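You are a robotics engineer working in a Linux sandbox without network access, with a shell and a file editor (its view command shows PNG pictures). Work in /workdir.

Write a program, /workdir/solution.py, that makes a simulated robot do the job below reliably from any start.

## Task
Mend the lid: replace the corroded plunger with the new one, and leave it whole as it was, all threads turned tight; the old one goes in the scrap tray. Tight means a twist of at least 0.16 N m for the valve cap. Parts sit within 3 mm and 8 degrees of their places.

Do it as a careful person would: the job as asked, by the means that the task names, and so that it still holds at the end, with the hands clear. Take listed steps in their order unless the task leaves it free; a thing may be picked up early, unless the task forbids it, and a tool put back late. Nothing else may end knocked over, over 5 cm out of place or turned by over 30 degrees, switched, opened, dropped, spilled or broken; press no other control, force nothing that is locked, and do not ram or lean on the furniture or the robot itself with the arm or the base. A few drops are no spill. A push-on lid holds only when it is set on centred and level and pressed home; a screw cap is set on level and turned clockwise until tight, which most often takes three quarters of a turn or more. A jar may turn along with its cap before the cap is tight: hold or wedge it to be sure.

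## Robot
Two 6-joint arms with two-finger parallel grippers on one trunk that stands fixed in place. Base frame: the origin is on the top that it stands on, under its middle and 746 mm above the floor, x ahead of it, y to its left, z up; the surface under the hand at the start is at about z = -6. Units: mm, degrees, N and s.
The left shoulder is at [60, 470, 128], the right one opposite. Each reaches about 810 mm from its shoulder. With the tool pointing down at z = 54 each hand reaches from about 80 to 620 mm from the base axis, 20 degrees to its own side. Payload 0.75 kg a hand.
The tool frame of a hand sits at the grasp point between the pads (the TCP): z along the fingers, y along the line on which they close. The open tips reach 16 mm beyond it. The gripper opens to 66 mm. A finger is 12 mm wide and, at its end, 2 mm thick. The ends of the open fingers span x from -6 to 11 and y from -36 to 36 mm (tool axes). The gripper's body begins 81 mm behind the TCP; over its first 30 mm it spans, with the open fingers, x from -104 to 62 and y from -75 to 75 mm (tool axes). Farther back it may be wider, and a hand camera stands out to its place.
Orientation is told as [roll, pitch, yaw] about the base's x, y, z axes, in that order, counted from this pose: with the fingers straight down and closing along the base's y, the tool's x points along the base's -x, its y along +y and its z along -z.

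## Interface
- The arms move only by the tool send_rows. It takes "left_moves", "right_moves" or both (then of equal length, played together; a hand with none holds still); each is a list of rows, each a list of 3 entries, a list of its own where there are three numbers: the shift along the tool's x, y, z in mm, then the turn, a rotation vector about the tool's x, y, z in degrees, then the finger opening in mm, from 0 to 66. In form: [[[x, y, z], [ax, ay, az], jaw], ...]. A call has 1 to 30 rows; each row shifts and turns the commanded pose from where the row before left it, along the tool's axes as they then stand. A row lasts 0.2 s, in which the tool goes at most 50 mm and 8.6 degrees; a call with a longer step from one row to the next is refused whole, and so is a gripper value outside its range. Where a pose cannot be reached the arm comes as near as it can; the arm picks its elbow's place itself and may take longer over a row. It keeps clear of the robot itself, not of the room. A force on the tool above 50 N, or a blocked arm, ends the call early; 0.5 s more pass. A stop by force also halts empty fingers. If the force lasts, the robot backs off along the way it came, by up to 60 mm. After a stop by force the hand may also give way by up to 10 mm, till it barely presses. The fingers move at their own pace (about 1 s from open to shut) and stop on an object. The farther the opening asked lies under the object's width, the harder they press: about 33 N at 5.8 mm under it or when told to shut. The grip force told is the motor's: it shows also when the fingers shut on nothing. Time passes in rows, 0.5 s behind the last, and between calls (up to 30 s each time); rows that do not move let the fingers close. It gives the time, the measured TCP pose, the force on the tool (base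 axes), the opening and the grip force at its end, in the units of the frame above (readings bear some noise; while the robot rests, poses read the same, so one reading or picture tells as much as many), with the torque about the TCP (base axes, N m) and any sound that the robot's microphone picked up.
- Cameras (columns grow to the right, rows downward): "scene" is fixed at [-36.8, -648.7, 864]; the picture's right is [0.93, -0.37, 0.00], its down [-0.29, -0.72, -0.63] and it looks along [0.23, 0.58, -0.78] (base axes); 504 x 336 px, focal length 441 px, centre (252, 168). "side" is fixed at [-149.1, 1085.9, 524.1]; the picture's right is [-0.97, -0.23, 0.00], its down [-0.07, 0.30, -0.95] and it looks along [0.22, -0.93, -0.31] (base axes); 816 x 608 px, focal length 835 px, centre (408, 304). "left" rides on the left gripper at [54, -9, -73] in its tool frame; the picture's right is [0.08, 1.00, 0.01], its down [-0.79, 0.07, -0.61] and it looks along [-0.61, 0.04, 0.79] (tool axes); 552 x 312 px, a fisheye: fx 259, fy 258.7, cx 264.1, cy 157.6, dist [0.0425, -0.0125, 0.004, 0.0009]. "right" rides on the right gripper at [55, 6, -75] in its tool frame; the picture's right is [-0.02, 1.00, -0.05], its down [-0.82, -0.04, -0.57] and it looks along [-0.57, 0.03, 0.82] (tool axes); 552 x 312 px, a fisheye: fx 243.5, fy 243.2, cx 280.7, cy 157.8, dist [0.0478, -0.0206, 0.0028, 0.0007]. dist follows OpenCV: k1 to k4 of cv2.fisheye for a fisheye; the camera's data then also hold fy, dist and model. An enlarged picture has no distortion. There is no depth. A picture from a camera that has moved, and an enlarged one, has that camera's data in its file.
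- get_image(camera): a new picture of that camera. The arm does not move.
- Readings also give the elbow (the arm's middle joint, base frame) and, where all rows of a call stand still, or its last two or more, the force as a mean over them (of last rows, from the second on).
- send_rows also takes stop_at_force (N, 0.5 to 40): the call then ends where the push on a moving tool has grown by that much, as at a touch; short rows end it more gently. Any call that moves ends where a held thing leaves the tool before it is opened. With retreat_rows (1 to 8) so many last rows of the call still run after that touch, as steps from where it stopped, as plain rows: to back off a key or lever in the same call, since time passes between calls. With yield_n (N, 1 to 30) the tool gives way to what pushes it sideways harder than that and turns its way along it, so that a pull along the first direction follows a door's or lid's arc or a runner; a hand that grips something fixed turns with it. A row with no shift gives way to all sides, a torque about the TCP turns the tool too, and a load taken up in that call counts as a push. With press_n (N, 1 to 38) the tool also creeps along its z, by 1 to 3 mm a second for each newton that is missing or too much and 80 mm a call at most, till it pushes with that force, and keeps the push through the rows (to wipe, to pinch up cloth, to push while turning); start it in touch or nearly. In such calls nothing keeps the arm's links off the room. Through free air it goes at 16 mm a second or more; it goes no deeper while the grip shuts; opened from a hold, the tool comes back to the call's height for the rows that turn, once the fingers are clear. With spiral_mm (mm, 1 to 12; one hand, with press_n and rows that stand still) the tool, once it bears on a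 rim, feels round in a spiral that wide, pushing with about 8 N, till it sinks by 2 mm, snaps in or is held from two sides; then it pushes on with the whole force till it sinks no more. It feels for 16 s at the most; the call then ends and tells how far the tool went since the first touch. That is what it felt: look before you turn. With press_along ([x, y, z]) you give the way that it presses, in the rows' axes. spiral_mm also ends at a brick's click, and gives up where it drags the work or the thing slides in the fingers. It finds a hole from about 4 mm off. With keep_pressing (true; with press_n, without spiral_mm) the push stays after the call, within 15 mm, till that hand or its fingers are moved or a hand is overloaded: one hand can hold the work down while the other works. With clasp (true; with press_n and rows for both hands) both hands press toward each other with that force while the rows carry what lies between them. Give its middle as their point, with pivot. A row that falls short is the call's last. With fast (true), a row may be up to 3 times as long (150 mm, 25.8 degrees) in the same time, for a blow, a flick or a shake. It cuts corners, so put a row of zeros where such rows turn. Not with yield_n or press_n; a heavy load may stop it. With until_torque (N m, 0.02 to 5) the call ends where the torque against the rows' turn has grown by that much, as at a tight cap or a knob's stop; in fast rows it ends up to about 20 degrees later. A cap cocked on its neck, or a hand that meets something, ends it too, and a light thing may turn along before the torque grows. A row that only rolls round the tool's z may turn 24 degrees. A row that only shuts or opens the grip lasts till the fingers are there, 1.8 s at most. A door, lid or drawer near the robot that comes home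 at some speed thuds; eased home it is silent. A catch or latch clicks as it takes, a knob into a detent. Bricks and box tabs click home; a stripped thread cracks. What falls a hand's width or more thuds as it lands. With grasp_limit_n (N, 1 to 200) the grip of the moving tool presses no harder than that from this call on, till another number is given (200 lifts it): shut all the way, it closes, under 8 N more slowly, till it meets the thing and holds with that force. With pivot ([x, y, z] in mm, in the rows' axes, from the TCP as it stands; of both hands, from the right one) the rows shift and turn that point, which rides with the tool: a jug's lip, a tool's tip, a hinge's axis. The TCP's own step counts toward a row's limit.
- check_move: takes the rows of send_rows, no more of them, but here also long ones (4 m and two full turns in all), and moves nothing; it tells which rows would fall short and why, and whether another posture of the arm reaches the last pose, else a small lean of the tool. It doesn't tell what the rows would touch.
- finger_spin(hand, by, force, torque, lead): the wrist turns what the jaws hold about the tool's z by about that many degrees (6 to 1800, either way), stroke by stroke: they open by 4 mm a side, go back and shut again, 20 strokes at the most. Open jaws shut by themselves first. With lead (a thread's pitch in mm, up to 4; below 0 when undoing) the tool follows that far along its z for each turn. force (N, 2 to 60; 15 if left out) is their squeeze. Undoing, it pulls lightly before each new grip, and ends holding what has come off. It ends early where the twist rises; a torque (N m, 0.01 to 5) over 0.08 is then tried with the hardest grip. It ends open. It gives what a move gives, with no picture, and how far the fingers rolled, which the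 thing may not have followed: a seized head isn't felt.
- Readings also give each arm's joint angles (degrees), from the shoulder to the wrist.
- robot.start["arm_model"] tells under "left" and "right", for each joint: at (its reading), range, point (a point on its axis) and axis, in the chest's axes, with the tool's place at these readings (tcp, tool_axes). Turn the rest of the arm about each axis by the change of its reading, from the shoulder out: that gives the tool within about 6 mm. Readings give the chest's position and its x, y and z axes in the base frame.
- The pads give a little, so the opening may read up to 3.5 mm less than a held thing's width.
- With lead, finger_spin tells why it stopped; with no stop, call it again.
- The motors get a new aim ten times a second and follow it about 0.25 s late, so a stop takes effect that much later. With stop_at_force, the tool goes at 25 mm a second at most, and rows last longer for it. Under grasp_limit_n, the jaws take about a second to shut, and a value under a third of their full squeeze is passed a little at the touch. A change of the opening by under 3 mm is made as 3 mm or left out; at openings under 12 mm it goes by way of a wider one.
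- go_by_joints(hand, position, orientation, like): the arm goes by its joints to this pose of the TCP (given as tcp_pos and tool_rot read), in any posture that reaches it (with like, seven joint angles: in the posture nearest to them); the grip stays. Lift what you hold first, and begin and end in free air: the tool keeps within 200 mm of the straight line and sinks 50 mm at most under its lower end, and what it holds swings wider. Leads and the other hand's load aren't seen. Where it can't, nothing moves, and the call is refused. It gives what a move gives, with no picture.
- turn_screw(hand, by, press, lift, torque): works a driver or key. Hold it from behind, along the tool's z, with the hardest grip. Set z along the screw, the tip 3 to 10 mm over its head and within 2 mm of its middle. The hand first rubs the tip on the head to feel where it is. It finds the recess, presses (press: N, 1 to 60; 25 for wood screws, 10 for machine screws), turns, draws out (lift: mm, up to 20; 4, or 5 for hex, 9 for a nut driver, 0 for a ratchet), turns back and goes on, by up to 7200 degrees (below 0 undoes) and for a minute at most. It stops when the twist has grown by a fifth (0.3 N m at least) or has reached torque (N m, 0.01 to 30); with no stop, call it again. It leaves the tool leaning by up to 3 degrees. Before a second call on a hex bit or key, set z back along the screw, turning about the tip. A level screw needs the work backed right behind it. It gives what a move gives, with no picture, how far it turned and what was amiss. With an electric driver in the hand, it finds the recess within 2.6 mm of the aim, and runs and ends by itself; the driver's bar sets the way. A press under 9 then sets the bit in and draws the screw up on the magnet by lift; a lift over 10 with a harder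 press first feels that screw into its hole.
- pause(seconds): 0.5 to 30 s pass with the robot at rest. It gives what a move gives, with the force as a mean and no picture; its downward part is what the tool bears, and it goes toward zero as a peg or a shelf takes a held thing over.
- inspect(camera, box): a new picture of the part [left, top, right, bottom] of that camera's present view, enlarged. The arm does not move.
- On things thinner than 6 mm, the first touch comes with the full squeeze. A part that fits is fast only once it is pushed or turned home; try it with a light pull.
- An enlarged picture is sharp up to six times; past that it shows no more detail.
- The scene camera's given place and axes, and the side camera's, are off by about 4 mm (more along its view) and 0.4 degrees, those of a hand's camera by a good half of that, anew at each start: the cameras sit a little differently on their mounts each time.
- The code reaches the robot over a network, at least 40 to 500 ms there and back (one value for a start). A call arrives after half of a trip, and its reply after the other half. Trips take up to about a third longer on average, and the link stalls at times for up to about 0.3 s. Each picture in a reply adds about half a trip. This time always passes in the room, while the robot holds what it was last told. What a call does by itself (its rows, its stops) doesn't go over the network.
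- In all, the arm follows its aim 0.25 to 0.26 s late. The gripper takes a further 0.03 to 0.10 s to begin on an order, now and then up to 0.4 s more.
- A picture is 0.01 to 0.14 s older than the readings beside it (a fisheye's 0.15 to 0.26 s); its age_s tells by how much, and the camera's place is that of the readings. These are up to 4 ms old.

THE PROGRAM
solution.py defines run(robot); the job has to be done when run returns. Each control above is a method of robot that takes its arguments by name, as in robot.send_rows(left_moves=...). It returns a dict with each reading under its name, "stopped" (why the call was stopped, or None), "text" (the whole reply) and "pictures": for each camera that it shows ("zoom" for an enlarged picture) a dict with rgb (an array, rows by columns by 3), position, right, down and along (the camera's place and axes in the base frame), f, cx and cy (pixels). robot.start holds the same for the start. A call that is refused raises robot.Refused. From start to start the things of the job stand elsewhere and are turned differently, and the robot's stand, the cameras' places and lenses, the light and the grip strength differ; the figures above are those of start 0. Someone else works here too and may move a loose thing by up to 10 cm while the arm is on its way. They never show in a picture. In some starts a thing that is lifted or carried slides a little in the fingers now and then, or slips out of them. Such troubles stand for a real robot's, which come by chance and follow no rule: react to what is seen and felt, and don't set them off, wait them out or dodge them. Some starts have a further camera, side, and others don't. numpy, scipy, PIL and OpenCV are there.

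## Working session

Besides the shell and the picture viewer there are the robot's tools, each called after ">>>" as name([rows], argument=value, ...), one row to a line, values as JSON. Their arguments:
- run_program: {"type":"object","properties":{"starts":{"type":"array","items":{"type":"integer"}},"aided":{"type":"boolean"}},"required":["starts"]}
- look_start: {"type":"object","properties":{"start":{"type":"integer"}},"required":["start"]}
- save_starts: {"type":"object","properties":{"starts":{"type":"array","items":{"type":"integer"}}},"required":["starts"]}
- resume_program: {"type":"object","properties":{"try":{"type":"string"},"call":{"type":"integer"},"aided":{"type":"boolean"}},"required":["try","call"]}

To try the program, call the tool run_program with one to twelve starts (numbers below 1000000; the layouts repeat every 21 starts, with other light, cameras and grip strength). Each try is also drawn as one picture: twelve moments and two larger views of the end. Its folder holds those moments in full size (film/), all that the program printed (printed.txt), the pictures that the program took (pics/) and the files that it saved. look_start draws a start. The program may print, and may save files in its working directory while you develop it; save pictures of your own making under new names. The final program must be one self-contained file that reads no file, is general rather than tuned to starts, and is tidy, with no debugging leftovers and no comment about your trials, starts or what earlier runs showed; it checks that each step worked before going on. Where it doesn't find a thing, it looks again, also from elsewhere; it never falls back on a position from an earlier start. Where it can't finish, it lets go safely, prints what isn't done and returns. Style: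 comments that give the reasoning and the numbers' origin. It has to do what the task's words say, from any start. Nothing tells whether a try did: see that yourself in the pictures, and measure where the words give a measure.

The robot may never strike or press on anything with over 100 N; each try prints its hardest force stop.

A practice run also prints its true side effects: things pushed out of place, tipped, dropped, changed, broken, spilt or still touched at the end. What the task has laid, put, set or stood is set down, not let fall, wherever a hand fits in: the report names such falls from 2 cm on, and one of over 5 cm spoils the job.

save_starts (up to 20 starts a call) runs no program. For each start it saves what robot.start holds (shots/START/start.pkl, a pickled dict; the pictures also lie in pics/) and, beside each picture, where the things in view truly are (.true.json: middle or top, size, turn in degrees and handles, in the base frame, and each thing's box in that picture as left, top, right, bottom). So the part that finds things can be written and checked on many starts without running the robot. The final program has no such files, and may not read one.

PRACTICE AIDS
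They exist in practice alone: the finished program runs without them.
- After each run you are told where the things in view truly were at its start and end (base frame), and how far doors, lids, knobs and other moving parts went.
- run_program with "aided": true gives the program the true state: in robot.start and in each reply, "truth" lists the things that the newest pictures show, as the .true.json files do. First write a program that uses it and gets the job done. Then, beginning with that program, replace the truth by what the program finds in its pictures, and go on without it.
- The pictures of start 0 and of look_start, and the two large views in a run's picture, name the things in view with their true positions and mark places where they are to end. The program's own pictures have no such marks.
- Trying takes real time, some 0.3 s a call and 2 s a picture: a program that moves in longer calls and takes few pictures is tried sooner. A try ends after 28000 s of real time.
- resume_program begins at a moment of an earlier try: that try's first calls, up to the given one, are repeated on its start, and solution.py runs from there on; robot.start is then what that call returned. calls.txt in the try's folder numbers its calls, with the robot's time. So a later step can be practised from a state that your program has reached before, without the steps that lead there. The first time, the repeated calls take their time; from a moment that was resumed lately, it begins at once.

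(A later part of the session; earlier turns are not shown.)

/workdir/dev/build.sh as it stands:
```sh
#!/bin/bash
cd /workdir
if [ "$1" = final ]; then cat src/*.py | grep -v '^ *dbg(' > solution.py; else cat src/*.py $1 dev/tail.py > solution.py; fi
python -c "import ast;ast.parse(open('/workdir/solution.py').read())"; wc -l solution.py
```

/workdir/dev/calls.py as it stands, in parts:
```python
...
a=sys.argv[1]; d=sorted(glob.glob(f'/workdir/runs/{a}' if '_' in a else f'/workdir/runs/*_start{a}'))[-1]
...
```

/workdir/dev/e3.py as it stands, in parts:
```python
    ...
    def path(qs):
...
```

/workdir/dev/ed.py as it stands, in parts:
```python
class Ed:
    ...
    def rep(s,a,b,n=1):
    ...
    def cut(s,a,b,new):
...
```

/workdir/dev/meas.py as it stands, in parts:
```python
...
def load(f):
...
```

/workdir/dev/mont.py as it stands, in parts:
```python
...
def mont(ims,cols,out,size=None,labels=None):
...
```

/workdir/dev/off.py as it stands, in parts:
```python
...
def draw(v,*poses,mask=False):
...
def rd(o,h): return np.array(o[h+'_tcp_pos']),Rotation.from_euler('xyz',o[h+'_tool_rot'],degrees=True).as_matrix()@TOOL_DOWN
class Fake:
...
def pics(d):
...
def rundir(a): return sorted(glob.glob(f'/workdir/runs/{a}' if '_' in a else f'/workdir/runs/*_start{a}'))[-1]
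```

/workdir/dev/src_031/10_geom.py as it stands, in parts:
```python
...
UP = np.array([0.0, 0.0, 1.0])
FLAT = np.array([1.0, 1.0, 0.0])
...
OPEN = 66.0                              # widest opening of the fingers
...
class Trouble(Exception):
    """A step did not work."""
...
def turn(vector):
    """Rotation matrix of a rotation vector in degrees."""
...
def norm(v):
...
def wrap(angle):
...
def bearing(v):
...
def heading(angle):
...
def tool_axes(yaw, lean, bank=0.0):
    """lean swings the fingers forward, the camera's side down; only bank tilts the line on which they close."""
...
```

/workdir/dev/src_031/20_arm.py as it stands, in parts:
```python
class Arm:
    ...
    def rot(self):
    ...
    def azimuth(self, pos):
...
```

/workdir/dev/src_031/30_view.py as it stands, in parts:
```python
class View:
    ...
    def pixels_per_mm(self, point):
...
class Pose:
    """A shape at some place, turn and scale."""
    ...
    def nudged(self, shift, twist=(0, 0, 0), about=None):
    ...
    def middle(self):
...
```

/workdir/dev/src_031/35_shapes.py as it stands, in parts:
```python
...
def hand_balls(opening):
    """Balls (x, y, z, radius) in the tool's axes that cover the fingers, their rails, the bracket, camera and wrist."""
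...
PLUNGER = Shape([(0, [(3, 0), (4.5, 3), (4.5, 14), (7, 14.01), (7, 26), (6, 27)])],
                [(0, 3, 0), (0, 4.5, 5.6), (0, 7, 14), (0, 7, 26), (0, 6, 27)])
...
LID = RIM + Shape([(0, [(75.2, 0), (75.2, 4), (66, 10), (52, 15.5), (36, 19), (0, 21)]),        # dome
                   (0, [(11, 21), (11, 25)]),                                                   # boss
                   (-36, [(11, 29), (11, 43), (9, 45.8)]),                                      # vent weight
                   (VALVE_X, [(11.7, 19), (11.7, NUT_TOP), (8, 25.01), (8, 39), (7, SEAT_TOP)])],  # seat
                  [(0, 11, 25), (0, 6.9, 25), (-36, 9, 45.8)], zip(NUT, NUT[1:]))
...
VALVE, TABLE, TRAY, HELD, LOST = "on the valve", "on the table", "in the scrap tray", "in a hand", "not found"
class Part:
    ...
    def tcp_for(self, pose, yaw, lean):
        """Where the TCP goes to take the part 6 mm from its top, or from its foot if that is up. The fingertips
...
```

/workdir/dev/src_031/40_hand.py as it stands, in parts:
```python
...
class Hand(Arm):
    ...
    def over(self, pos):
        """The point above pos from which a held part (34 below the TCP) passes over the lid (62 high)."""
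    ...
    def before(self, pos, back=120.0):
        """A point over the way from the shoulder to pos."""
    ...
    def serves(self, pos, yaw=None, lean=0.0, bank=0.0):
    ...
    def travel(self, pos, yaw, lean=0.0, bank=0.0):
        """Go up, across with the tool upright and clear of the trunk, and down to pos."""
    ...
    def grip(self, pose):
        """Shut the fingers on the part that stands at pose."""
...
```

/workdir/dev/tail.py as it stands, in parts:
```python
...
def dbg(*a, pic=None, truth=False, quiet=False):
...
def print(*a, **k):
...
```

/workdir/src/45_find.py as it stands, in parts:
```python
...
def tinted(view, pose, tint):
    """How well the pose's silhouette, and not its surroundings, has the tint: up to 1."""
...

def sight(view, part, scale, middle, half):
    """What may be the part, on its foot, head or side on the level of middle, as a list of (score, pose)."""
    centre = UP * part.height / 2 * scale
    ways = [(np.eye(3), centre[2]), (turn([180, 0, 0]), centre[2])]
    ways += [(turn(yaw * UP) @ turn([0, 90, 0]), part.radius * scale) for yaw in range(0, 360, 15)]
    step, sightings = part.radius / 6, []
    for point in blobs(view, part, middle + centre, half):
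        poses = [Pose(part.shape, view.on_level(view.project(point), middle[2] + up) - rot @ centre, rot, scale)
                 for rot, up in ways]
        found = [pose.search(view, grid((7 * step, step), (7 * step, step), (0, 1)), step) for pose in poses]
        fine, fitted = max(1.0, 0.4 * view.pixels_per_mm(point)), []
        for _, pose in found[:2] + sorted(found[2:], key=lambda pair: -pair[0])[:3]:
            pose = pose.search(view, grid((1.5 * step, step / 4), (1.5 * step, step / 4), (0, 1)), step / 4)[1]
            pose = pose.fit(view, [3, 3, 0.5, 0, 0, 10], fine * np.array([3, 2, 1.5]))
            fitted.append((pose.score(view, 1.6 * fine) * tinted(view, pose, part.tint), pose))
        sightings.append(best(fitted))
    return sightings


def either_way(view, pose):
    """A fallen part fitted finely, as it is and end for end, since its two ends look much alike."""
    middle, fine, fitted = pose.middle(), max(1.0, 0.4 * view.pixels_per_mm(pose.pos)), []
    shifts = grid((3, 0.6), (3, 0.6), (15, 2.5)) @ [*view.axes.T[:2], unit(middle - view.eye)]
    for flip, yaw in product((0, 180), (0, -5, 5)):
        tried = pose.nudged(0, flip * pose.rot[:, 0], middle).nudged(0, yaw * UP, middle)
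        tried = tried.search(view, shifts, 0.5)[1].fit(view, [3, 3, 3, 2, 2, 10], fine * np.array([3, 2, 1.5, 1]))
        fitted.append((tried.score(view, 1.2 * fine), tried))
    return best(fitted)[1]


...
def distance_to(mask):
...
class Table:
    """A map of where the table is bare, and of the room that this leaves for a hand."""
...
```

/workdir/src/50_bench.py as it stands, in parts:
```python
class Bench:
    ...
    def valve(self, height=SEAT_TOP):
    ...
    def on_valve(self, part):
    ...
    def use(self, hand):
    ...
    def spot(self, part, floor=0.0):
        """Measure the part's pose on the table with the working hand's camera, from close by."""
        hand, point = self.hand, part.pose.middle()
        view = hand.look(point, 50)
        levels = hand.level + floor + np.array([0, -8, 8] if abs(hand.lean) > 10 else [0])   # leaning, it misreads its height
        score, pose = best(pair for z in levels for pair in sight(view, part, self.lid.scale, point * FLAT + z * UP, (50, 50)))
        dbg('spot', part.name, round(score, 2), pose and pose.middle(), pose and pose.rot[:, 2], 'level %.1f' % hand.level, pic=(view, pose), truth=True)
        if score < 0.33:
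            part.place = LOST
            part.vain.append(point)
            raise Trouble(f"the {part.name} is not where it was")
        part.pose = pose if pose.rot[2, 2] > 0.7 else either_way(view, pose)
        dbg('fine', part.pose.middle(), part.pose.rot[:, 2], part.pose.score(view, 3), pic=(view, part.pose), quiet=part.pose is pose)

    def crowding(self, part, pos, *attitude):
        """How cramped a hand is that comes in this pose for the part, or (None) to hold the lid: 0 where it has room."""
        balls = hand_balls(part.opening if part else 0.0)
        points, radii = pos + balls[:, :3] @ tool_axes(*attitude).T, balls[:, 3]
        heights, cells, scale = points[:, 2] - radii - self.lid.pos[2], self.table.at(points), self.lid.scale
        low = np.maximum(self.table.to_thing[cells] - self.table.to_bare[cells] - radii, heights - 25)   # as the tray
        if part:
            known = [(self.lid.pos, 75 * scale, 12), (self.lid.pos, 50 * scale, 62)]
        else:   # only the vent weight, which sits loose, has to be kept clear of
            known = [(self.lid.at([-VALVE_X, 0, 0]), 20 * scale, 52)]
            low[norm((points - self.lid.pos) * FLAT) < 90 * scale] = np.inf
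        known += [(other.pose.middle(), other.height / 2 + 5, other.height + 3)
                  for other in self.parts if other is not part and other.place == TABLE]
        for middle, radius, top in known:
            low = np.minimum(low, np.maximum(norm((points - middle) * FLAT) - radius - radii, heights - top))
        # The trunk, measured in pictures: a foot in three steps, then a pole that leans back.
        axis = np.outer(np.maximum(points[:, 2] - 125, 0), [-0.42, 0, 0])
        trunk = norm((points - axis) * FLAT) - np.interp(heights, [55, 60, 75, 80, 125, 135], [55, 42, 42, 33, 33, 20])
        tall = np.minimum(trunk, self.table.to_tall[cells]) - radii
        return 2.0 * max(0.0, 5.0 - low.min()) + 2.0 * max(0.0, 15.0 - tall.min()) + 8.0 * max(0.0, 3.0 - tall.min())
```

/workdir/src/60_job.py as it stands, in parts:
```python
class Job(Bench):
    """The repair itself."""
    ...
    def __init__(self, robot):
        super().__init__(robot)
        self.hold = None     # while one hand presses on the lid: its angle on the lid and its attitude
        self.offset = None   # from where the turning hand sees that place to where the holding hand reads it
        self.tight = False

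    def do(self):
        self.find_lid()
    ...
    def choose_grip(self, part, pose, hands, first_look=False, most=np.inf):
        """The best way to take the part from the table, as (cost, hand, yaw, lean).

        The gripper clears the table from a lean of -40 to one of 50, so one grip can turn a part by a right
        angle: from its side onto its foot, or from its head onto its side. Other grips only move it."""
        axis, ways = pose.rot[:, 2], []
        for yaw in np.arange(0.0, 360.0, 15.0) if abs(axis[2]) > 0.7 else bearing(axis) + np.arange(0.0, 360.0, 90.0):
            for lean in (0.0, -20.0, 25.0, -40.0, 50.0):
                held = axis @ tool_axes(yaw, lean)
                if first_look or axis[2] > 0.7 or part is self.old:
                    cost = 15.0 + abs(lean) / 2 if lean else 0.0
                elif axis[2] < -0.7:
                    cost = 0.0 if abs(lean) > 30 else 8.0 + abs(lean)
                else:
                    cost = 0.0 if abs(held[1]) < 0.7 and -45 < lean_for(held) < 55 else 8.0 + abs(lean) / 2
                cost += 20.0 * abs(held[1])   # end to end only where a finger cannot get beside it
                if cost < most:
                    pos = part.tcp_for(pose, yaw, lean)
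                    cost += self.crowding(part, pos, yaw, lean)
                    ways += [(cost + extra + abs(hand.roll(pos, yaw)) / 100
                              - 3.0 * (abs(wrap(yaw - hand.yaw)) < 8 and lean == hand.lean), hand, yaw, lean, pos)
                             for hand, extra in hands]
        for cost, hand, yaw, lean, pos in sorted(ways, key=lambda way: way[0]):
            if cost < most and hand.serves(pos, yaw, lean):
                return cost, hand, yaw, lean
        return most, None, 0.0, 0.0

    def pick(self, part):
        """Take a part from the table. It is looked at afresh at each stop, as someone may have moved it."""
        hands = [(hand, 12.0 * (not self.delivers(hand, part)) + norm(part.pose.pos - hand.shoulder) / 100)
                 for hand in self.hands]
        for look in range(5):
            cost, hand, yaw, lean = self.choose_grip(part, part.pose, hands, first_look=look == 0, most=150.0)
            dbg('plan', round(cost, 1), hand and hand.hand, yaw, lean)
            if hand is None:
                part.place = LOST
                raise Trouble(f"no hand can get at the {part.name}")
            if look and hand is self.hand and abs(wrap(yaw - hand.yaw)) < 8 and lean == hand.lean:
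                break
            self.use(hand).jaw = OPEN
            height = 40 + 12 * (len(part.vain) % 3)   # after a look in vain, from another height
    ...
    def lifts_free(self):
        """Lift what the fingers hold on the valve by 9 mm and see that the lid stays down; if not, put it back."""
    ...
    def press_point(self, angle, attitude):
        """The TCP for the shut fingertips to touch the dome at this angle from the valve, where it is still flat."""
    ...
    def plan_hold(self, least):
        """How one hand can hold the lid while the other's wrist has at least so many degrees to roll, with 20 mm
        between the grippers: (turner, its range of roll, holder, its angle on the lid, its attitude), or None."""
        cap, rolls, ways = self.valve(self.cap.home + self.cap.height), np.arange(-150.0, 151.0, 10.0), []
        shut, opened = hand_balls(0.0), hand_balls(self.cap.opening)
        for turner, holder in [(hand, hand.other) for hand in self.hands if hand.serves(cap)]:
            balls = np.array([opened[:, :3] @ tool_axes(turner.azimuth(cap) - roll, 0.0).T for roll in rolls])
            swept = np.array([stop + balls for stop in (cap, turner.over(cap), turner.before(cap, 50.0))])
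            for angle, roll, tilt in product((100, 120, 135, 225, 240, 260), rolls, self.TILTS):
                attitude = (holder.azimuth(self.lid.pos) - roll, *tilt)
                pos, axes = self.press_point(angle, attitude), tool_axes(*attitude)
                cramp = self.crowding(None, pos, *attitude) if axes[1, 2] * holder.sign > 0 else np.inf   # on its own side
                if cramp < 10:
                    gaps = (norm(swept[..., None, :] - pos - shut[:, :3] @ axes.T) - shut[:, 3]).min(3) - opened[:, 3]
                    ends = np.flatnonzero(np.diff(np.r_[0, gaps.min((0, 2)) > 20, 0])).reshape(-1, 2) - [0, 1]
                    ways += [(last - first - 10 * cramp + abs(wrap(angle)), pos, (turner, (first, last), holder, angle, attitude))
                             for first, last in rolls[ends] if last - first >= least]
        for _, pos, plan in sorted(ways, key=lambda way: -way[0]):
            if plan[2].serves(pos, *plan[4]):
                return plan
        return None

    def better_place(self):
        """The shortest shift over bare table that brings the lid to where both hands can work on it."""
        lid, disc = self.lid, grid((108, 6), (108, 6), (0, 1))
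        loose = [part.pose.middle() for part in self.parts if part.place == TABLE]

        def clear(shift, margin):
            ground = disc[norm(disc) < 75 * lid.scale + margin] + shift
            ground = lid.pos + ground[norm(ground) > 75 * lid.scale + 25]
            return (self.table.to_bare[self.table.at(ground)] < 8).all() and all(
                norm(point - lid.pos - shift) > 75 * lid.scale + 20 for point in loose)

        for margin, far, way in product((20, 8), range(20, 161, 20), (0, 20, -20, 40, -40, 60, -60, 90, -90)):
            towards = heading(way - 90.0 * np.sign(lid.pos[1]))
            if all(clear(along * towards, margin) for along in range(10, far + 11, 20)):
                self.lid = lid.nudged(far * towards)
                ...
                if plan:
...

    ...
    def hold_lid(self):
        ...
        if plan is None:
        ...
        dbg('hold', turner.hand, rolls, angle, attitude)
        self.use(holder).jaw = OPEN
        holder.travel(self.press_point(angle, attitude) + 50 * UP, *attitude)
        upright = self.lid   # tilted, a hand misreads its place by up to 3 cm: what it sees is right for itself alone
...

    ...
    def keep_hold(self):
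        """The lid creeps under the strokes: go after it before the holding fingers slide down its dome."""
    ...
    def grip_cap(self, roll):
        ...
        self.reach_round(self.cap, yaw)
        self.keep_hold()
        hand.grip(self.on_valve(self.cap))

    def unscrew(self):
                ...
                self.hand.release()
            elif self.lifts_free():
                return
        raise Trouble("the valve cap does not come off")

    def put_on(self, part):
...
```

View /workdir/dev/a.png

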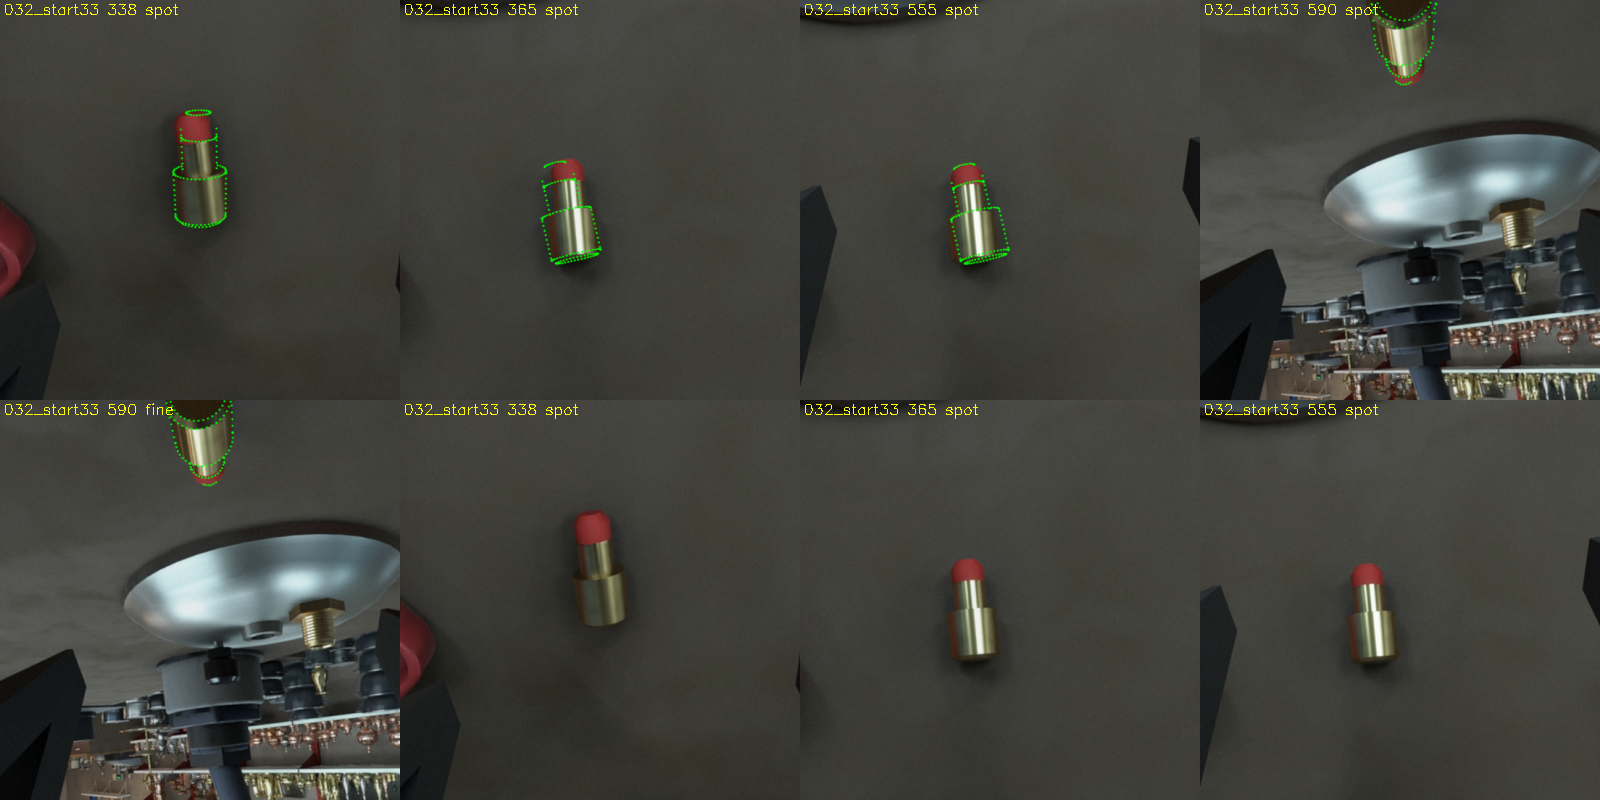

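```bash
cd /workdir && python dev/calls.py 032_start24 240-250; python dev/calls.py 032_start35 218-226; cat > dev/m5.py <<'E'
exec(open('/workdir/dev/off.py').read())
I=[];Ls=[];tb=Table(); C=3.
def px(p): c=(p-tb.points[0,0])[:2]/3; return (int(c[1]),int(c[0]))
for d in [rundir('032_start30'),rundir('032_start29')]:
    bare,tall,T=pickle.load(open(d+'/maps.pkl','rb'))[-1]
    im=np.stack([bare*120+(tall<0)*0,bare*120,bare*120+(tall<0)*120],-1).astype(np.uint8)
    for L in T.values():
        if 'centre' not in L: continue
        c=np.array(L['centre'],float); s=np.array(L['size'])/2; R=turn(L['yaw']*UP)
        q=[c+R@(s*[a,b_,0]) for a,b_ in((1,1),(1,-1),(-1,-1),(-1,1))]
        cv2.polylines(im,[np.array([px(p) for p in q])],True,(255,255,0),1)
    I.append(im[::-1,::-1].copy()); Ls.append(d[-11:])
I.append(cv2.imread(glob.glob(rundir('032_start30')+'/film/11*')[0])); Ls.append('')
for n,tag,v,P,T in pics(rundir('032_start29')):
    if n==450: I.append(draw(v,*P)); Ls.append(''); print(P[0].middle(),P[0].rot[:,2])
mont(I,2,'/workdir/dev/a.png',size=(750,470),labels=Ls)
b=hand_balls(0.); o=pickle.load(open(rundir('032_start29')+'/calls.pkl','rb'))[73][2]; pos,rot=rd(o,'left')
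P=pos+b[:,:3]@rot.T
for p,r in zip(P,b[:,3]): print(p,r,round(norm(p*FLAT)-r))
E
python dev/m5.py
```

```text
240 345.3 r 2 [0.2 0.3 2.9] [0. 0. 0.] 0 | [ 174.  -193.6   40.5] [ -1.4   1.7 109.6] F [1.2 0.1 3.3] 0.03 w 11.5 32.7 
241 346.3 r 2 [0.1 0.2 3.1] [0. 0. 0.] 0 | [ 174.1 -193.4   37.6] [ -1.4   1.6 109.6] F [0.8 1.  3.1] 0.01 w 11.5 32.4 
242 347.3 r 2 [0.3 0.3 2.5] [0. 0. 0.] 0 | [ 173.5 -194.5   35.1] [ -1.4   1.7 109.7] F [1.4 1.  3.5] 0.06 w 11.5 32.7 
243 348.3 r 2 [-0.2 -0.1  2. ] [0. 0. 0.] 0 | [ 173.2 -195.2   32.9] [ -1.3   1.7 109.7] F [0.5 1.4 3.5] 0.01 w 11.5 32.5 
244 349.3 r 2 [-0.4 -0.3  2. ] [0. 0. 0.] 0 | [ 173.1 -195.2   30.8] [ -1.3   1.7 109.7] F [1.  0.7 3.4] 0.05 w 11.5 32.7 
245 350.4 r 2 [-0.4 -0.3  2. ] [0. 0. 0.] 0 | [ 173.3 -195.1   29. ] [ -1.2   1.8 109.7] F [ 0.4 -2.3  4.3] -0.05 w 11.5 33.5 
246 351.4 r 2 [-0.4 -0.3  2. ] [0. 0. 0.] 0 | [ 173.5 -194.4   29. ] [ -1.4   1.6 109.7] F [-0.9 -2.7  8.6] 0.01 w 11.5 33.2 
247 352.4 r 2 [-0.1  0.   2. ] [0. 0. 0.] 0 | [ 173.9 -193.1   28.9] [ -1.6   1.3 109.7] F [-0.9 -4.4 12.7] 0.01 w 11.5 32.8 
248 353.4 r 2 [-0.1  0.   2. ] [0. 0. 0.] 0 | [ 174.1 -192.    28.9] [ -1.8   1.1 109.7] F [-1.2 -6.2 17.1] -0.03 w 11.5 33.3 
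249 354.4 r 2 [ 0.2 -0.  -5. ] [-0. -0. -0.] 0 | [ 173.8 -193.1   28.9] [ -1.6   1.4 109.7] F [1.2 0.  6.3] 0.08 w 11.5 33.2 
250 356.8 r 3 [0. 0. 0.] [0. 0. 0.] 30 | [ 174.1 -192.    29.1] [ -1.8   1.1 109.7] F [1.5 3.1 0.7] 0.01 w 29.5 0.1 
218 307.9 r 2 [0.5 0.1 1. ] [0. 0. 0.] 0 | [ 129.8 -154.6   39.6] [-0.3 -0.5 93.4] F [-0.8  1.2  3.3] -0.14 w 13.6 33.1 
219 308.9 r 2 [0.1 0.  1.9] [0. 0. 0.] 0 | [ 129.6 -154.4   38. ] [-0.3 -0.5 93.4] F [-0.8  1.3  3.9] -0.14 w 13.6 33.0 
220 309.8 r 2 [0.2 0.  1.8] [0. 0. 0.] 0 | [ 129.7 -155.    35.4] [-0.3 -0.5 93.4] F [-1.3  1.8  3.1] -0.16 w 13.6 32.8 
221 310.8 r 2 [-0. -0.  2.] [0. 0. 0.] 0 | [ 129.9 -154.9   33. ] [-0.3 -0.5 93.4] F [-0.3  1.6  3.3] -0.18 w 13.6 33.3 
222 311.8 r 2 [ 0. -0.  2.] [0. 0. 0.] 0 | [ 130.  -154.6   32.5] [-0.4 -0.6 93.4] F [-1.   1.3  7.3] -0.14 w 13.6 33.1 
223 312.8 r 2 [ 0. -0.  2.] [0. 0. 0.] 0 | [ 130.2 -153.3   32.6] [-0.5 -1.  93.4] F [-0.8  1.7 12. ] -0.14 w 13.6 32.9 
224 313.7 r 2 [ 0. -0.  2.] [0. 0. 0.] 0 | [ 130.6 -152.1   32.6] [-0.6 -1.4 93.4] F [ 0.   0.2 14.6] -0.14 w 13.6 33.1 
225 314.7 r 2 [-0.1  0.  -5. ] [-0.  0. -0.] 0 | [ 130.1 -153.8   32.5] [-0.4 -0.9 93.4] F [-1.7  1.5  4.7] -0.16 w 13.6 33.2 
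226 316.1 r 3 [0. 0. 0.] [0. 0. 0.] 32 | [ 130.5 -154.8   32.2] [-0.4 -0.6 93.3] F [-0.5  1.4  3.1] -0.12 w 31.6 0.0 
[ 11.11 -64.59   1.21] [-0.06 -1.   -0.  ]
[214.59 -73.25  27.72] 4.8 222
[208.61 -71.68  36.06] 6.800000000000001 214
[200.24 -69.47  47.74] 9.600000000000001 202
[187.1  -66.01  66.09] 14.0 184
[172.16 -62.07  86.95] 19.0 164
[153.42 -76.84 130.2 ] 22.0 150
[ 83.92 -53.31  77.8 ] 26.0 73
[208.41 -23.79 119.44] 12.0 198
[140.63 -15.56 127.63] 32.0 109
[119.68   0.9  157.47] 32.0 88
[ 98.73  17.36 187.3 ] 40.0 60
[214.81 -69.55  25.83] 4.8 221
[209.12 -63.17  31.73] 6.800000000000001 212
[201.15 -54.24  39.98] 9.600000000000001 199
[188.64 -40.21  52.94] 14.0 179
[174.42 -24.26  67.67] 19.0 157
[159.27  21.03  80.32] 22.0 139
[ 85.41 -28.4   65.1 ] 26.0 64
[208.41 -23.79 119.44] 12.0 198
[140.63 -15.56 127.63] 32.0 109
[119.68   0.9  157.47] 32.0 88
[ 98.73  17.36 187.3 ] 40.0 60
```

View /workdir/dev/a.png

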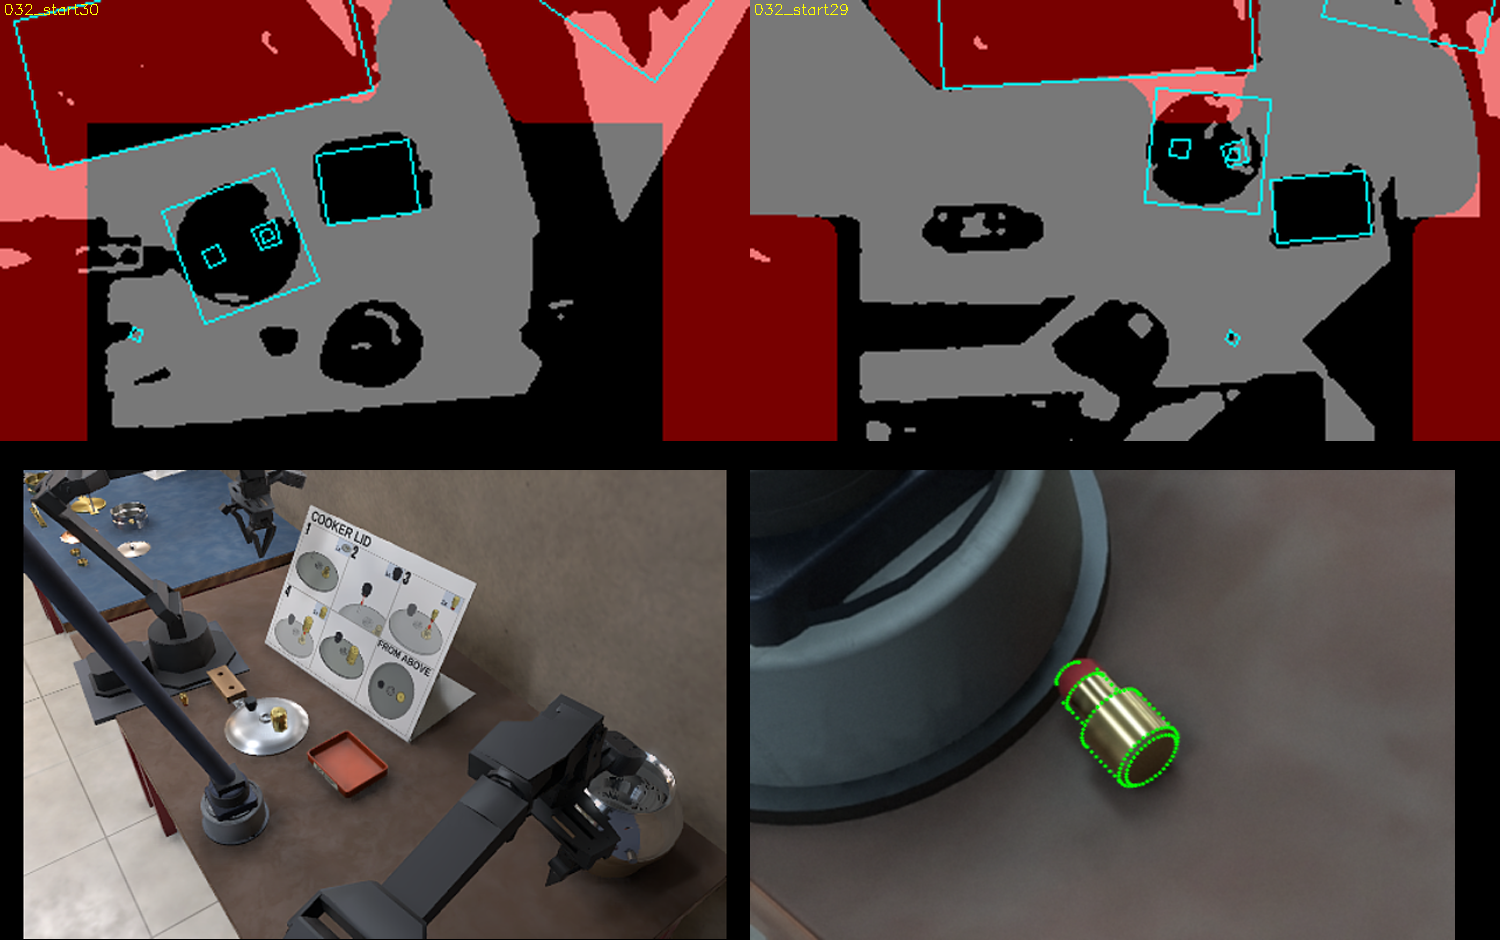

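```bash
cd /workdir && cat > dev/m6.py <<'E'
exec(open('/workdir/dev/off.py').read())
def job_of(run,k=-1):
    d=rundir(run); st=pickle.load(open(d+'/start.pkl','rb')); j=Job(Fake(st))
    bare,tall,T=pickle.load(open(d+'/maps.pkl','rb'))[k]; L=T['aluminium cooker lid']; lev=L['foot_top_z'][0]
    j.lid=Pose(LID,[*L['centre'][:2],lev],turn(L['yaw']*UP),L['size'][0]/150.4)
    for h in j.hands: h.level=lev
    t=j.table; t.bare=bare; patches = cv2.connectedComponents(bare.astype(np.uint8))[1]
    table = bare & np.isin(patches, patches[t.points[..., 0] < 230])
    t.to_thing,t.to_bare,t.to_tall=distance_to(~table)*3,distance_to(table)*3,tall
    j.tray=np.array([*(T.get('scrap tray') or {'centre':[0,0]})['centre'][:2],lev])
    return j,T
if __name__=='__main__':
    j,T=job_of('032_start29'); part=j.new; h=j.hands[1]
    rot=turn(-93*UP)@turn([0,90,0]); pose=Pose(PLUNGER,[13.7,-50.4,1.2],rot,1.02)
    for yaw in -93+np.arange(0,360,90):
        for lean in (0,-20,25,-40,50):
            pos=part.tcp_for(pose,yaw,lean); print(yaw,lean,pos,round(j.crowding(part,pos,yaw,lean)),h.serves(pos,yaw,lean),round(h.roll(pos,yaw)))
    j,T=job_of('032_start30'); self=j
    cap, rolls = self.valve(self.cap.home + self.cap.height), np.arange(-150.0, 151.0, 10.0)
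    shut, opened = hand_balls(0.0), hand_balls(self.cap.opening)
    turner,holder=j.hands
    balls = np.array([opened[:, :3] @ tool_axes(turner.azimuth(cap) - roll, 0.0).T for roll in rolls])
    swept = np.array([stop + balls for stop in (cap, turner.over(cap), turner.before(cap, 50.0))])
    for angle,tilt in product((60,75,90,100,120,240,260,270,285,300),Job.TILTS+((-40.,0.),(45.,0.),(30.,30.),(30.,-30.))):
        B=[]
        for roll in rolls:
            attitude = (holder.azimuth(self.lid.pos) - roll, *tilt)
            pos, axes = self.press_point(angle, attitude), tool_axes(*attitude)
            cramp = self.crowding(None, pos, *attitude)
            gaps = (norm(swept[..., None, :] - pos - shut[:, :3] @ axes.T) - shut[:, 3]).min(3) - opened[:, 3]
            ends = np.flatnonzero(np.diff(np.r_[0, gaps.min((0, 2)) > 20, 0])).reshape(-1, 2) - [0, 1]
            for f,l in rolls[ends]:
                if l-f>=30 and holder.serves(pos,*attitude): B.append((round(cramp),int(l-f),int(roll),round(float(axes[1,2]),2)))
        if B: print(angle,tilt,sorted(B)[:3])
E
python dev/m6.py
```

```text
-93 0 [ 12.45 -74.29  12.06] 234 False -170
-93 -20 [ 12.32 -76.72  10.96] 10 False -170
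-93 25 [ 12.63 -70.83  12.73] 511 False -170
-93 -40 [ 12.21 -78.84   9.45] 12 False -170
-93 50 [ 12.83 -67.01  12.39] 487 False -170
-3 0 [ 15.08 -71.92  12.06] 427 True 99
-3 -20 [ 17.51 -72.05  10.96] 316 True 99
-3 25 [ 11.62 -71.74  12.73] 540 True 100
-3 -40 [ 19.63 -72.16   9.45] 229 True 99
-3 50 [  7.8  -71.54  12.39] 406 True 100
87 0 [ 12.71 -69.29  12.06] 531 True 10
87 -20 [ 12.84 -66.86  10.96] 427 False 10
87 25 [ 12.53 -72.75  12.73] 213 False 10
87 -40 [ 12.95 -64.74   9.45] 536 False 10
87 50 [ 12.33 -76.57  12.39] 12 False 10
177 0 [ 10.08 -71.66  12.06] 474 True -80
177 -20 [  7.65 -71.53  10.96] 530 True -79
177 25 [ 13.54 -71.84  12.73] 343 True -80
177 -40 [  5.53 -71.42   9.45] 421 True -79
177 50 [ 17.36 -72.04  12.39] 225 True -81
```

```bash
cd /workdir && cat > dev/m7.py <<'E'
__name__='x'
exec(open('/workdir/dev/m6.py').read())
j,T=job_of('032_start30'); self=j
print(j.lid.pos,j.lid.scale,j.hands[1].limits.T)
cap, rolls = self.valve(self.cap.home + self.cap.height), np.arange(-150.0, 151.0, 10.0)
shut, opened = hand_balls(0.0), hand_balls(self.cap.opening)
turner,holder=j.hands
balls = np.array([opened[:, :3] @ tool_axes(turner.azimuth(cap) - roll, 0.0).T for roll in rolls])
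swept = np.array([stop + balls for stop in (cap, turner.over(cap), turner.before(cap, 50.0))])
for angle,tilt in product((60,90,120,240,270,300),Job.TILTS+((-40.,0.),(45.,0.),(30.,30.),(30.,-30.))):
    B=[]
    for roll in rolls:
        attitude = (holder.azimuth(self.lid.pos) - roll, *tilt)
        pos, axes = self.press_point(angle, attitude), tool_axes(*attitude)
        cramp = self.crowding(None, pos, *attitude)
        gaps = (norm(swept[..., None, :] - pos - shut[:, :3] @ axes.T) - shut[:, 3]).min(3) - opened[:, 3]
        g=gaps.min((0, 2)); g5=np.lib.stride_tricks.sliding_window_view(g,6).min(1).max()
        if holder.serves(pos,*attitude): B.append((round(g5),round(cramp),int(roll),round(bearing(-axes[:,2]))))
    if B and max(B)[0]>0: print(angle,tilt,sorted(B)[::-1][:3])
E
python dev/m7.py
```

```text
[132. 182.  -4.] 1.0704787234042552 [[-175. -104.    2. -175. -105. -175.]
 [ 175.   70.  178.  175.  126.  175.]]
60 (-28.0, 28.0) [(7, 324, 90, -51), (6, 180, 100, -61), (-1, 15, 110, -71)]
240 (-28.0, -28.0) [(2, 102, -130, -101), (-7, 155, -140, -91), (-18, 103, -150, -81)]
```

```bash
cd /workdir && cat > /tmp/e.py <<'E'
exec(open('/workdir/dev/ed.py').read())
with Ed('45_find.py') as e:
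    e.rep('''def sight(view, part, scale, middle, half):''','''def likeness(view, pose, part):
    """How well both the edges (to 0.6 mm) and the colour bear out that the part is at this pose: up to 1."""
    return pose.score(view, max(1.6, 0.64 * view.pixels_per_mm(pose.pos))) * tinted(view, pose, part.tint)


def sight(view, part, scale, middle, half):''')
    e.rep("fitted.append((pose.score(view, 1.6 * fine) * tinted(view, pose, part.tint), pose))","fitted.append((likeness(view, pose, part), pose))")
    e.rep("product((0, 180), (0, -5, 5))","product((0, 180), (0, -5, 5, -10, 10))")
with Ed('50_bench.py') as e:
    e.cut("        if score < 0.33:\n            part.place = LOST","    def crowding(",'''        if score > 0.12 and pose.rot[2, 2] < 0.7:
            pose = either_way(view, pose)
            score = max(score, likeness(view, pose, part))
            dbg('fine', round(score, 2), pose.middle(), pose.rot[:, 2], pose.score(view, 3), pic=(view, pose))
        if score < 0.33:
            part.place = LOST
            part.vain.append(point)
            raise Trouble(f"the {part.name} is not where it was")
        part.pose = pose

''')
    e.rep("""        return 2.0 * max(0.0, 5.0 - low.min()) + 2.0 * max(0.0, 15.0 - tall.min()) + 8.0 * max(0.0, 3.0 - tall.min())
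""","""        return 2.0 * max(0.0, 5.0 - low.min()) + np.interp(tall.min(), [-50, 3, 15, 25], [550, 26, 3, 0])
""")
with Ed('60_job.py') as e:
    e.rep("""        for yaw in np.arange(0.0, 360.0, 15.0) if abs(axis[2]) > 0.7 else bearing(axis) + np.arange(0.0, 360.0, 90.0):
            for lean in (0.0, -20.0, 25.0, -40.0, 50.0):
                held = axis @ tool_axes(yaw, lean)
""","""        yaws = product(np.arange(0.0, 360.0, 15.0), [0])
        if abs(axis[2]) < 0.7:   # on its side: square to it, or at need askew, for the pads to swing it into line
            yaws = product(bearing(axis) + np.arange(0.0, 360.0, 90.0), (0, 14, -14, 28, -28))
        for square, askew in yaws:
            for lean in (0.0, -20.0, 25.0, -40.0, 50.0):
                yaw, held = square + askew, axis @ tool_axes(square, lean)
""")
    e.rep("""                cost += 20.0 * abs(held[1])   # end to end only where a finger cannot get beside it
""","""                cost += abs(askew) / 2 + 20.0 * abs(held[1])   # end to end only where a finger cannot get beside it
""")
    e.rep("""        self.tight = False

    def do""","""        self.failed = []     # the tool's axes in holds that came to nothing
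        self.tight = False

    def do""")
    e.rep("""                    ways += [(last - first - 10 * cramp + abs(wrap(angle)), pos, (turner, (first, last), holder, angle, attitude))
""","""                    worth = abs(wrap(angle)) - 10 * cramp - 50 * sum(abs(axes - other).max() < 0.25 for other in self.failed)
                    ways += [(worth + last - first, pos, (turner, (first, last), holder, angle, attitude))
""")
    e.rep("""        self.use(holder).jaw = OPEN
        holder.travel(self.press_point""","""        self.failed.append(tool_axes(*attitude))   # till a stroke has been made
        self.use(holder).jaw = OPEN
        holder.travel(self.press_point""")
    e.rep("""        self.keep_hold()
        hand.grip(self.on_valve(self.cap))
""","""        self.keep_hold()
        hand.grip(self.on_valve(self.cap))
""")
    e.rep("product((20, 8), range(20, 161, 20), (0, 20, -20, 40, -40, 60, -60, 90, -90))","product((20, 8, 0), range(20, 161, 15), sorted(range(-90, 91, 15), key=abs))")
E
python /tmp/e.py; grep -n "def bring" -A28 src/60_job.py >/dev/null; cat dev/ed.py
```

```text
class Ed:
    def __init__(s,f): s.f='/workdir/src/'+f; s.s=open(s.f).read()
    def rep(s,a,b,n=1):
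        assert s.s.count(a)>=1 and (n==0 or s.s.count(a)==n),(s.s.count(a),a); s.s=s.s.replace(a,b); return s
    def cut(s,a,b,new):
        i=s.s.index(a); j=s.s.index(b,i+1); s.s=s.s[:i]+new+s.s[j:]; return s
    def __enter__(s): return s
    def __exit__(s,t,*a):
        if t is None: open(s.f,'w').write(s.s)
```

```bash
cd /workdir && cat > /tmp/e.py <<'E'
exec(open('/workdir/dev/ed.py').read())
with Ed('60_job.py') as e:
    e.rep("   # till a stroke has been made","   # till it has served")
    e.rep("""            elif self.lifts_free():
                return
""","""            elif self.lifts_free():
                self.failed.pop()
                return
""")
E
python /tmp/e.py; cat > dev/m8.py <<'E'
__name__='x'
exec(open('/workdir/dev/m6.py').read())
for d in sorted(glob.glob('runs/032_start*'))+['runs/028_start9']:
    if not os.path.exists(d+'/maps.pkl'): continue
    j,T=job_of(d[5:],0); L=T['aluminium cooker lid']; t=time.time()
    p=j.plan_hold(40); sh=None
    if p is None:
        try: sh=j.better_place(); j.lid=j.lid.nudged(sh); p=j.plan_hold(40)
        except Trouble as e: sh=e
    f=lambda p:p and (p[0].hand,np.array(p[1]),p[3],round(p[2].roll(j.lid.pos,p[4][0])),p[4][1:],round(j.crowding(None,j.press_point(*p[3:]),*p[4]),1))
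    if p: j.failed.append(tool_axes(*p[4]))
    print(d[5:],L['centre'][:2],L['yaw'],sh,f(p),f(j.plan_hold(40)),round(time.time()-t,1))
E
python dev/m8.py
```

```text
032_start22 [200.0, 55.0] -121.0 None ('right', array([-150.,  -30.]), 225, -100, (-28.0, -28.0), np.float64(0.0)) ('right', array([-150.,  -30.]), 225, -100, (-28.0, -28.0), np.float64(0.0)) 0.9
032_start23 [191.0, 60.0] -97.0 None ('right', array([-20., 150.]), 225, 110, (-28.0, 28.0), np.float64(0.0)) ('right', array([-150.,   10.]), 135, -100, (-28.0, -28.0), np.float64(1.1)) 0.8
032_start24 [149.0, 41.0] -72.0 None ('right', array([-10., 150.]), 225, 110, (-28.0, 28.0), np.float64(0.0)) ('right', array([-10., 150.]), 225, 110, (-28.0, 28.0), np.float64(0.0)) 0.8
032_start25 [165.0, -50.0] -128.0 None ('right', array([-150.,  -20.]), 225, -100, (-28.0, -28.0), np.float64(0.0)) ('right', array([-150.,  -40.]), 225, -60, (0.0, -45.0), np.float64(0.0)) 0.9
032_start26 [185.0, -20.0] -52.0 None ('right', array([ 10., 150.]), 120, 60, (0.0, 45.0), np.float64(0.0)) ('right', array([ 30., 150.]), 135, -110, (-28.0, -28.0), np.float64(0.0)) 1.0
032_start29 [258.0, -104.0] -96.0 None ('right', array([-40., 150.]), 225, 110, (-28.0, 28.0), np.float64(0.9)) ('right', array([-20., 150.]), 225, 50, (0.0, 45.0), np.float64(0.0)) 0.4
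032_start30 [132.0, 182.0] -69.0 [-15.53 -57.96  -0.  ] ('right', array([-150.,  150.]), 225, 110, (-28.0, 28.0), np.float64(0.0)) ('right', array([-150.,  150.]), 225, 110, (-28.0, 28.0), np.float64(0.0)) 20.2
032_start33 [125.0, -153.0] -85.0 None ('right', array([-150.,  -10.]), 135, -110, (-28.0, -28.0), np.float64(0.0)) ('right', array([-150.,  -10.]), 135, -90, (-28.0, -28.0), np.float64(0.0)) 0.5
032_start34 [180.0, 91.0] -37.0 None ('right', array([-40., 150.]), 225, 60, (0.0, 45.0), np.float64(2.1)) ('right', array([-40., 150.]), 225, 100, (-28.0, 28.0), np.float64(2.2)) 1.0
032_start35 [164.0, 87.0] -170.0 None ('right', array([-150.,   20.]), 240, -90, (-28.0, -28.0), np.float64(1.4)) ('right', array([-150.,  -10.]), 225, -110, (-28.0, -28.0), np.float64(0.0)) 1.0
032_start36 [214.0, -46.0] -93.0 None ('right', array([ 10., 150.]), 225, -60, (0.0, -45.0), np.float64(0.0)) ('right', array([ 10., 150.]), 225, -60, (0.0, -45.0), np.float64(0.0)) 0.5
032_start37 [201.0, 103.0] -121.0 None ('right', array([-150.,  -20.]), 225, -110, (-28.0, -28.0), np.float64(0.0)) ('right', array([-150.,  -20.]), 225, -90, (-28.0, -28.0), np.float64(0.0)) 1.1
```

```bash
cd /workdir && sed -i 's/- 50 \* sum(abs(axes - other)/- 80 * sum(abs(axes - other)/' src/60_job.py && cat > dev/m9.py <<'E'
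__name__='x'
exec(open('/workdir/dev/m6.py').read())
rng=np.random.default_rng(0); tot=0; bad=0
for d in sorted(glob.glob('runs/03[12]_start*')):
    j,T=job_of(d[5:],0); N=np.array(T['new plunger']['centre'],float); lev=j.lid.pos[2]; part=j.new; out=[]
    for k in range(25):
        p=(N+rng.uniform(50,100)*heading(rng.uniform(0,360)))*FLAT
        if norm(p)<68 or abs(p[1])>365 or p[0]<-70: continue
        ok=True
        for n,t in T.items():
            if 'centre' in t and 'plunger' not in n:
                loc=(p-t['centre'])@turn(t['yaw']*UP)
                if (norm(loc[:2])<t['size'][0]/2+12) if 'cooker lid' in n else (abs(loc[:2])<np.array(t['size'][:2])/2+12).all(): ok=False
        if not ok: continue
        rot=turn(rng.uniform(0,360)*UP)@turn([0,90,0]) if k%2 else np.eye(3)
        pose=Pose(PLUNGER,p+(lev+(7 if k%2 else 13.5))*UP-13.5*rot[:,2],rot,j.lid.scale)
        c,h,yaw,lean=j.choose_grip(part,pose,[(h,0) for h in j.hands],most=1000); tot+=1
        if c>50: out.append((p[:2].round().tolist(),k%2,round(bearing(rot[:,2])),round(c))); bad+=c>150
    print(d[5:],N[:2],out)
print(tot,bad)
E
time python dev/m9.py
```

```text
031_start0 [ 41. 125.] [([-34.0, 66.0], 0, 0, 64), ([-14.0, 88.0], 1, 122, 53), ([-3.0, 82.0], 1, 30, 73), ([62.0, 36.0], 0, 0, 68), ([62.0, 56.0], 1, 83, 54)]
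031_start17 [ 30. 105.] []
031_start25 [145. 274.] [([113.0, 357.0], 1, 97, 90), ([103.0, 337.0], 1, -2, 50)]
031_start27 [ 34. 163.] []
031_start28 [228. 222.] [([299.0, 179.0], 0, 0, 51), ([294.0, 220.0], 0, 0, 83)]
031_start31 [256.  58.] []
031_start32 [115. 149.] [([158.0, 230.0], 1, -149, 51), ([158.0, 227.0], 1, -152, 50)]
031_start39 [ 18. 136.] [([38.0, 57.0], 1, -142, 93), ([48.0, 67.0], 1, 78, 62), ([-26.0, 84.0], 1, -117, 51)]
032_start22 [126. -93.] []
032_start23 [223. 215.] [([215.0, 297.0], 1, -50, 54), ([187.0, 251.0], 1, 170, 52)]
032_start24 [ 91. 174.] []
032_start25 [145. 274.] [([101.0, 352.0], 1, 88, 56)]
032_start26 [ 37. 203.] [([-49.0, 253.0], 1, 66, 67), ([3.0, 268.0], 1, -96, 55), ([-12.0, 266.0], 1, -95, 55), ([-21.0, 281.0], 1, 155, 68)]
032_start29 [   9. -142.] [([8.0, -71.0], 0, 0, 113), ([-47.0, -214.0], 1, 76, 66)]
032_start30 [ 14. 322.] [([59.0, 244.0], 1, -85, 52)]
032_start33 [108. 214.] [([38.0, 274.0], 1, -67, 54)]
032_start34 [ 85. 287.] [([38.0, 359.0], 1, -124, 55), ([120.0, 347.0], 0, 0, 57), ([116.0, 358.0], 0, 0, 62)]
032_start35 [ 86. 285.] [([83.0, 354.0], 0, 0, 59), ([6.0, 308.0], 1, 40, 67), ([14.0, 340.0], 1, -51, 55), ([134.0, 349.0], 1, 132, 57)]
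032_start36 [101. 172.] [([60.0, 256.0], 1, 174, 54), ([152.0, 220.0], 1, -66, 51), ([48.0, 228.0], 1, -142, 55)]
032_start37 [266. 307.] [([340.0, 275.0], 1, 22, 257), ([345.0, 323.0], 1, 179, 155)]
454 2
real	0m8.301s
user	0m8.337s
sys	0m0.132s
```

```bash
cd /workdir && sed -i 's/first_look=look == 0, most=150.0/first_look=look == 0, most=280.0/' src/60_job.py && dev/build.sh
```

```text
1737 solution.py
```

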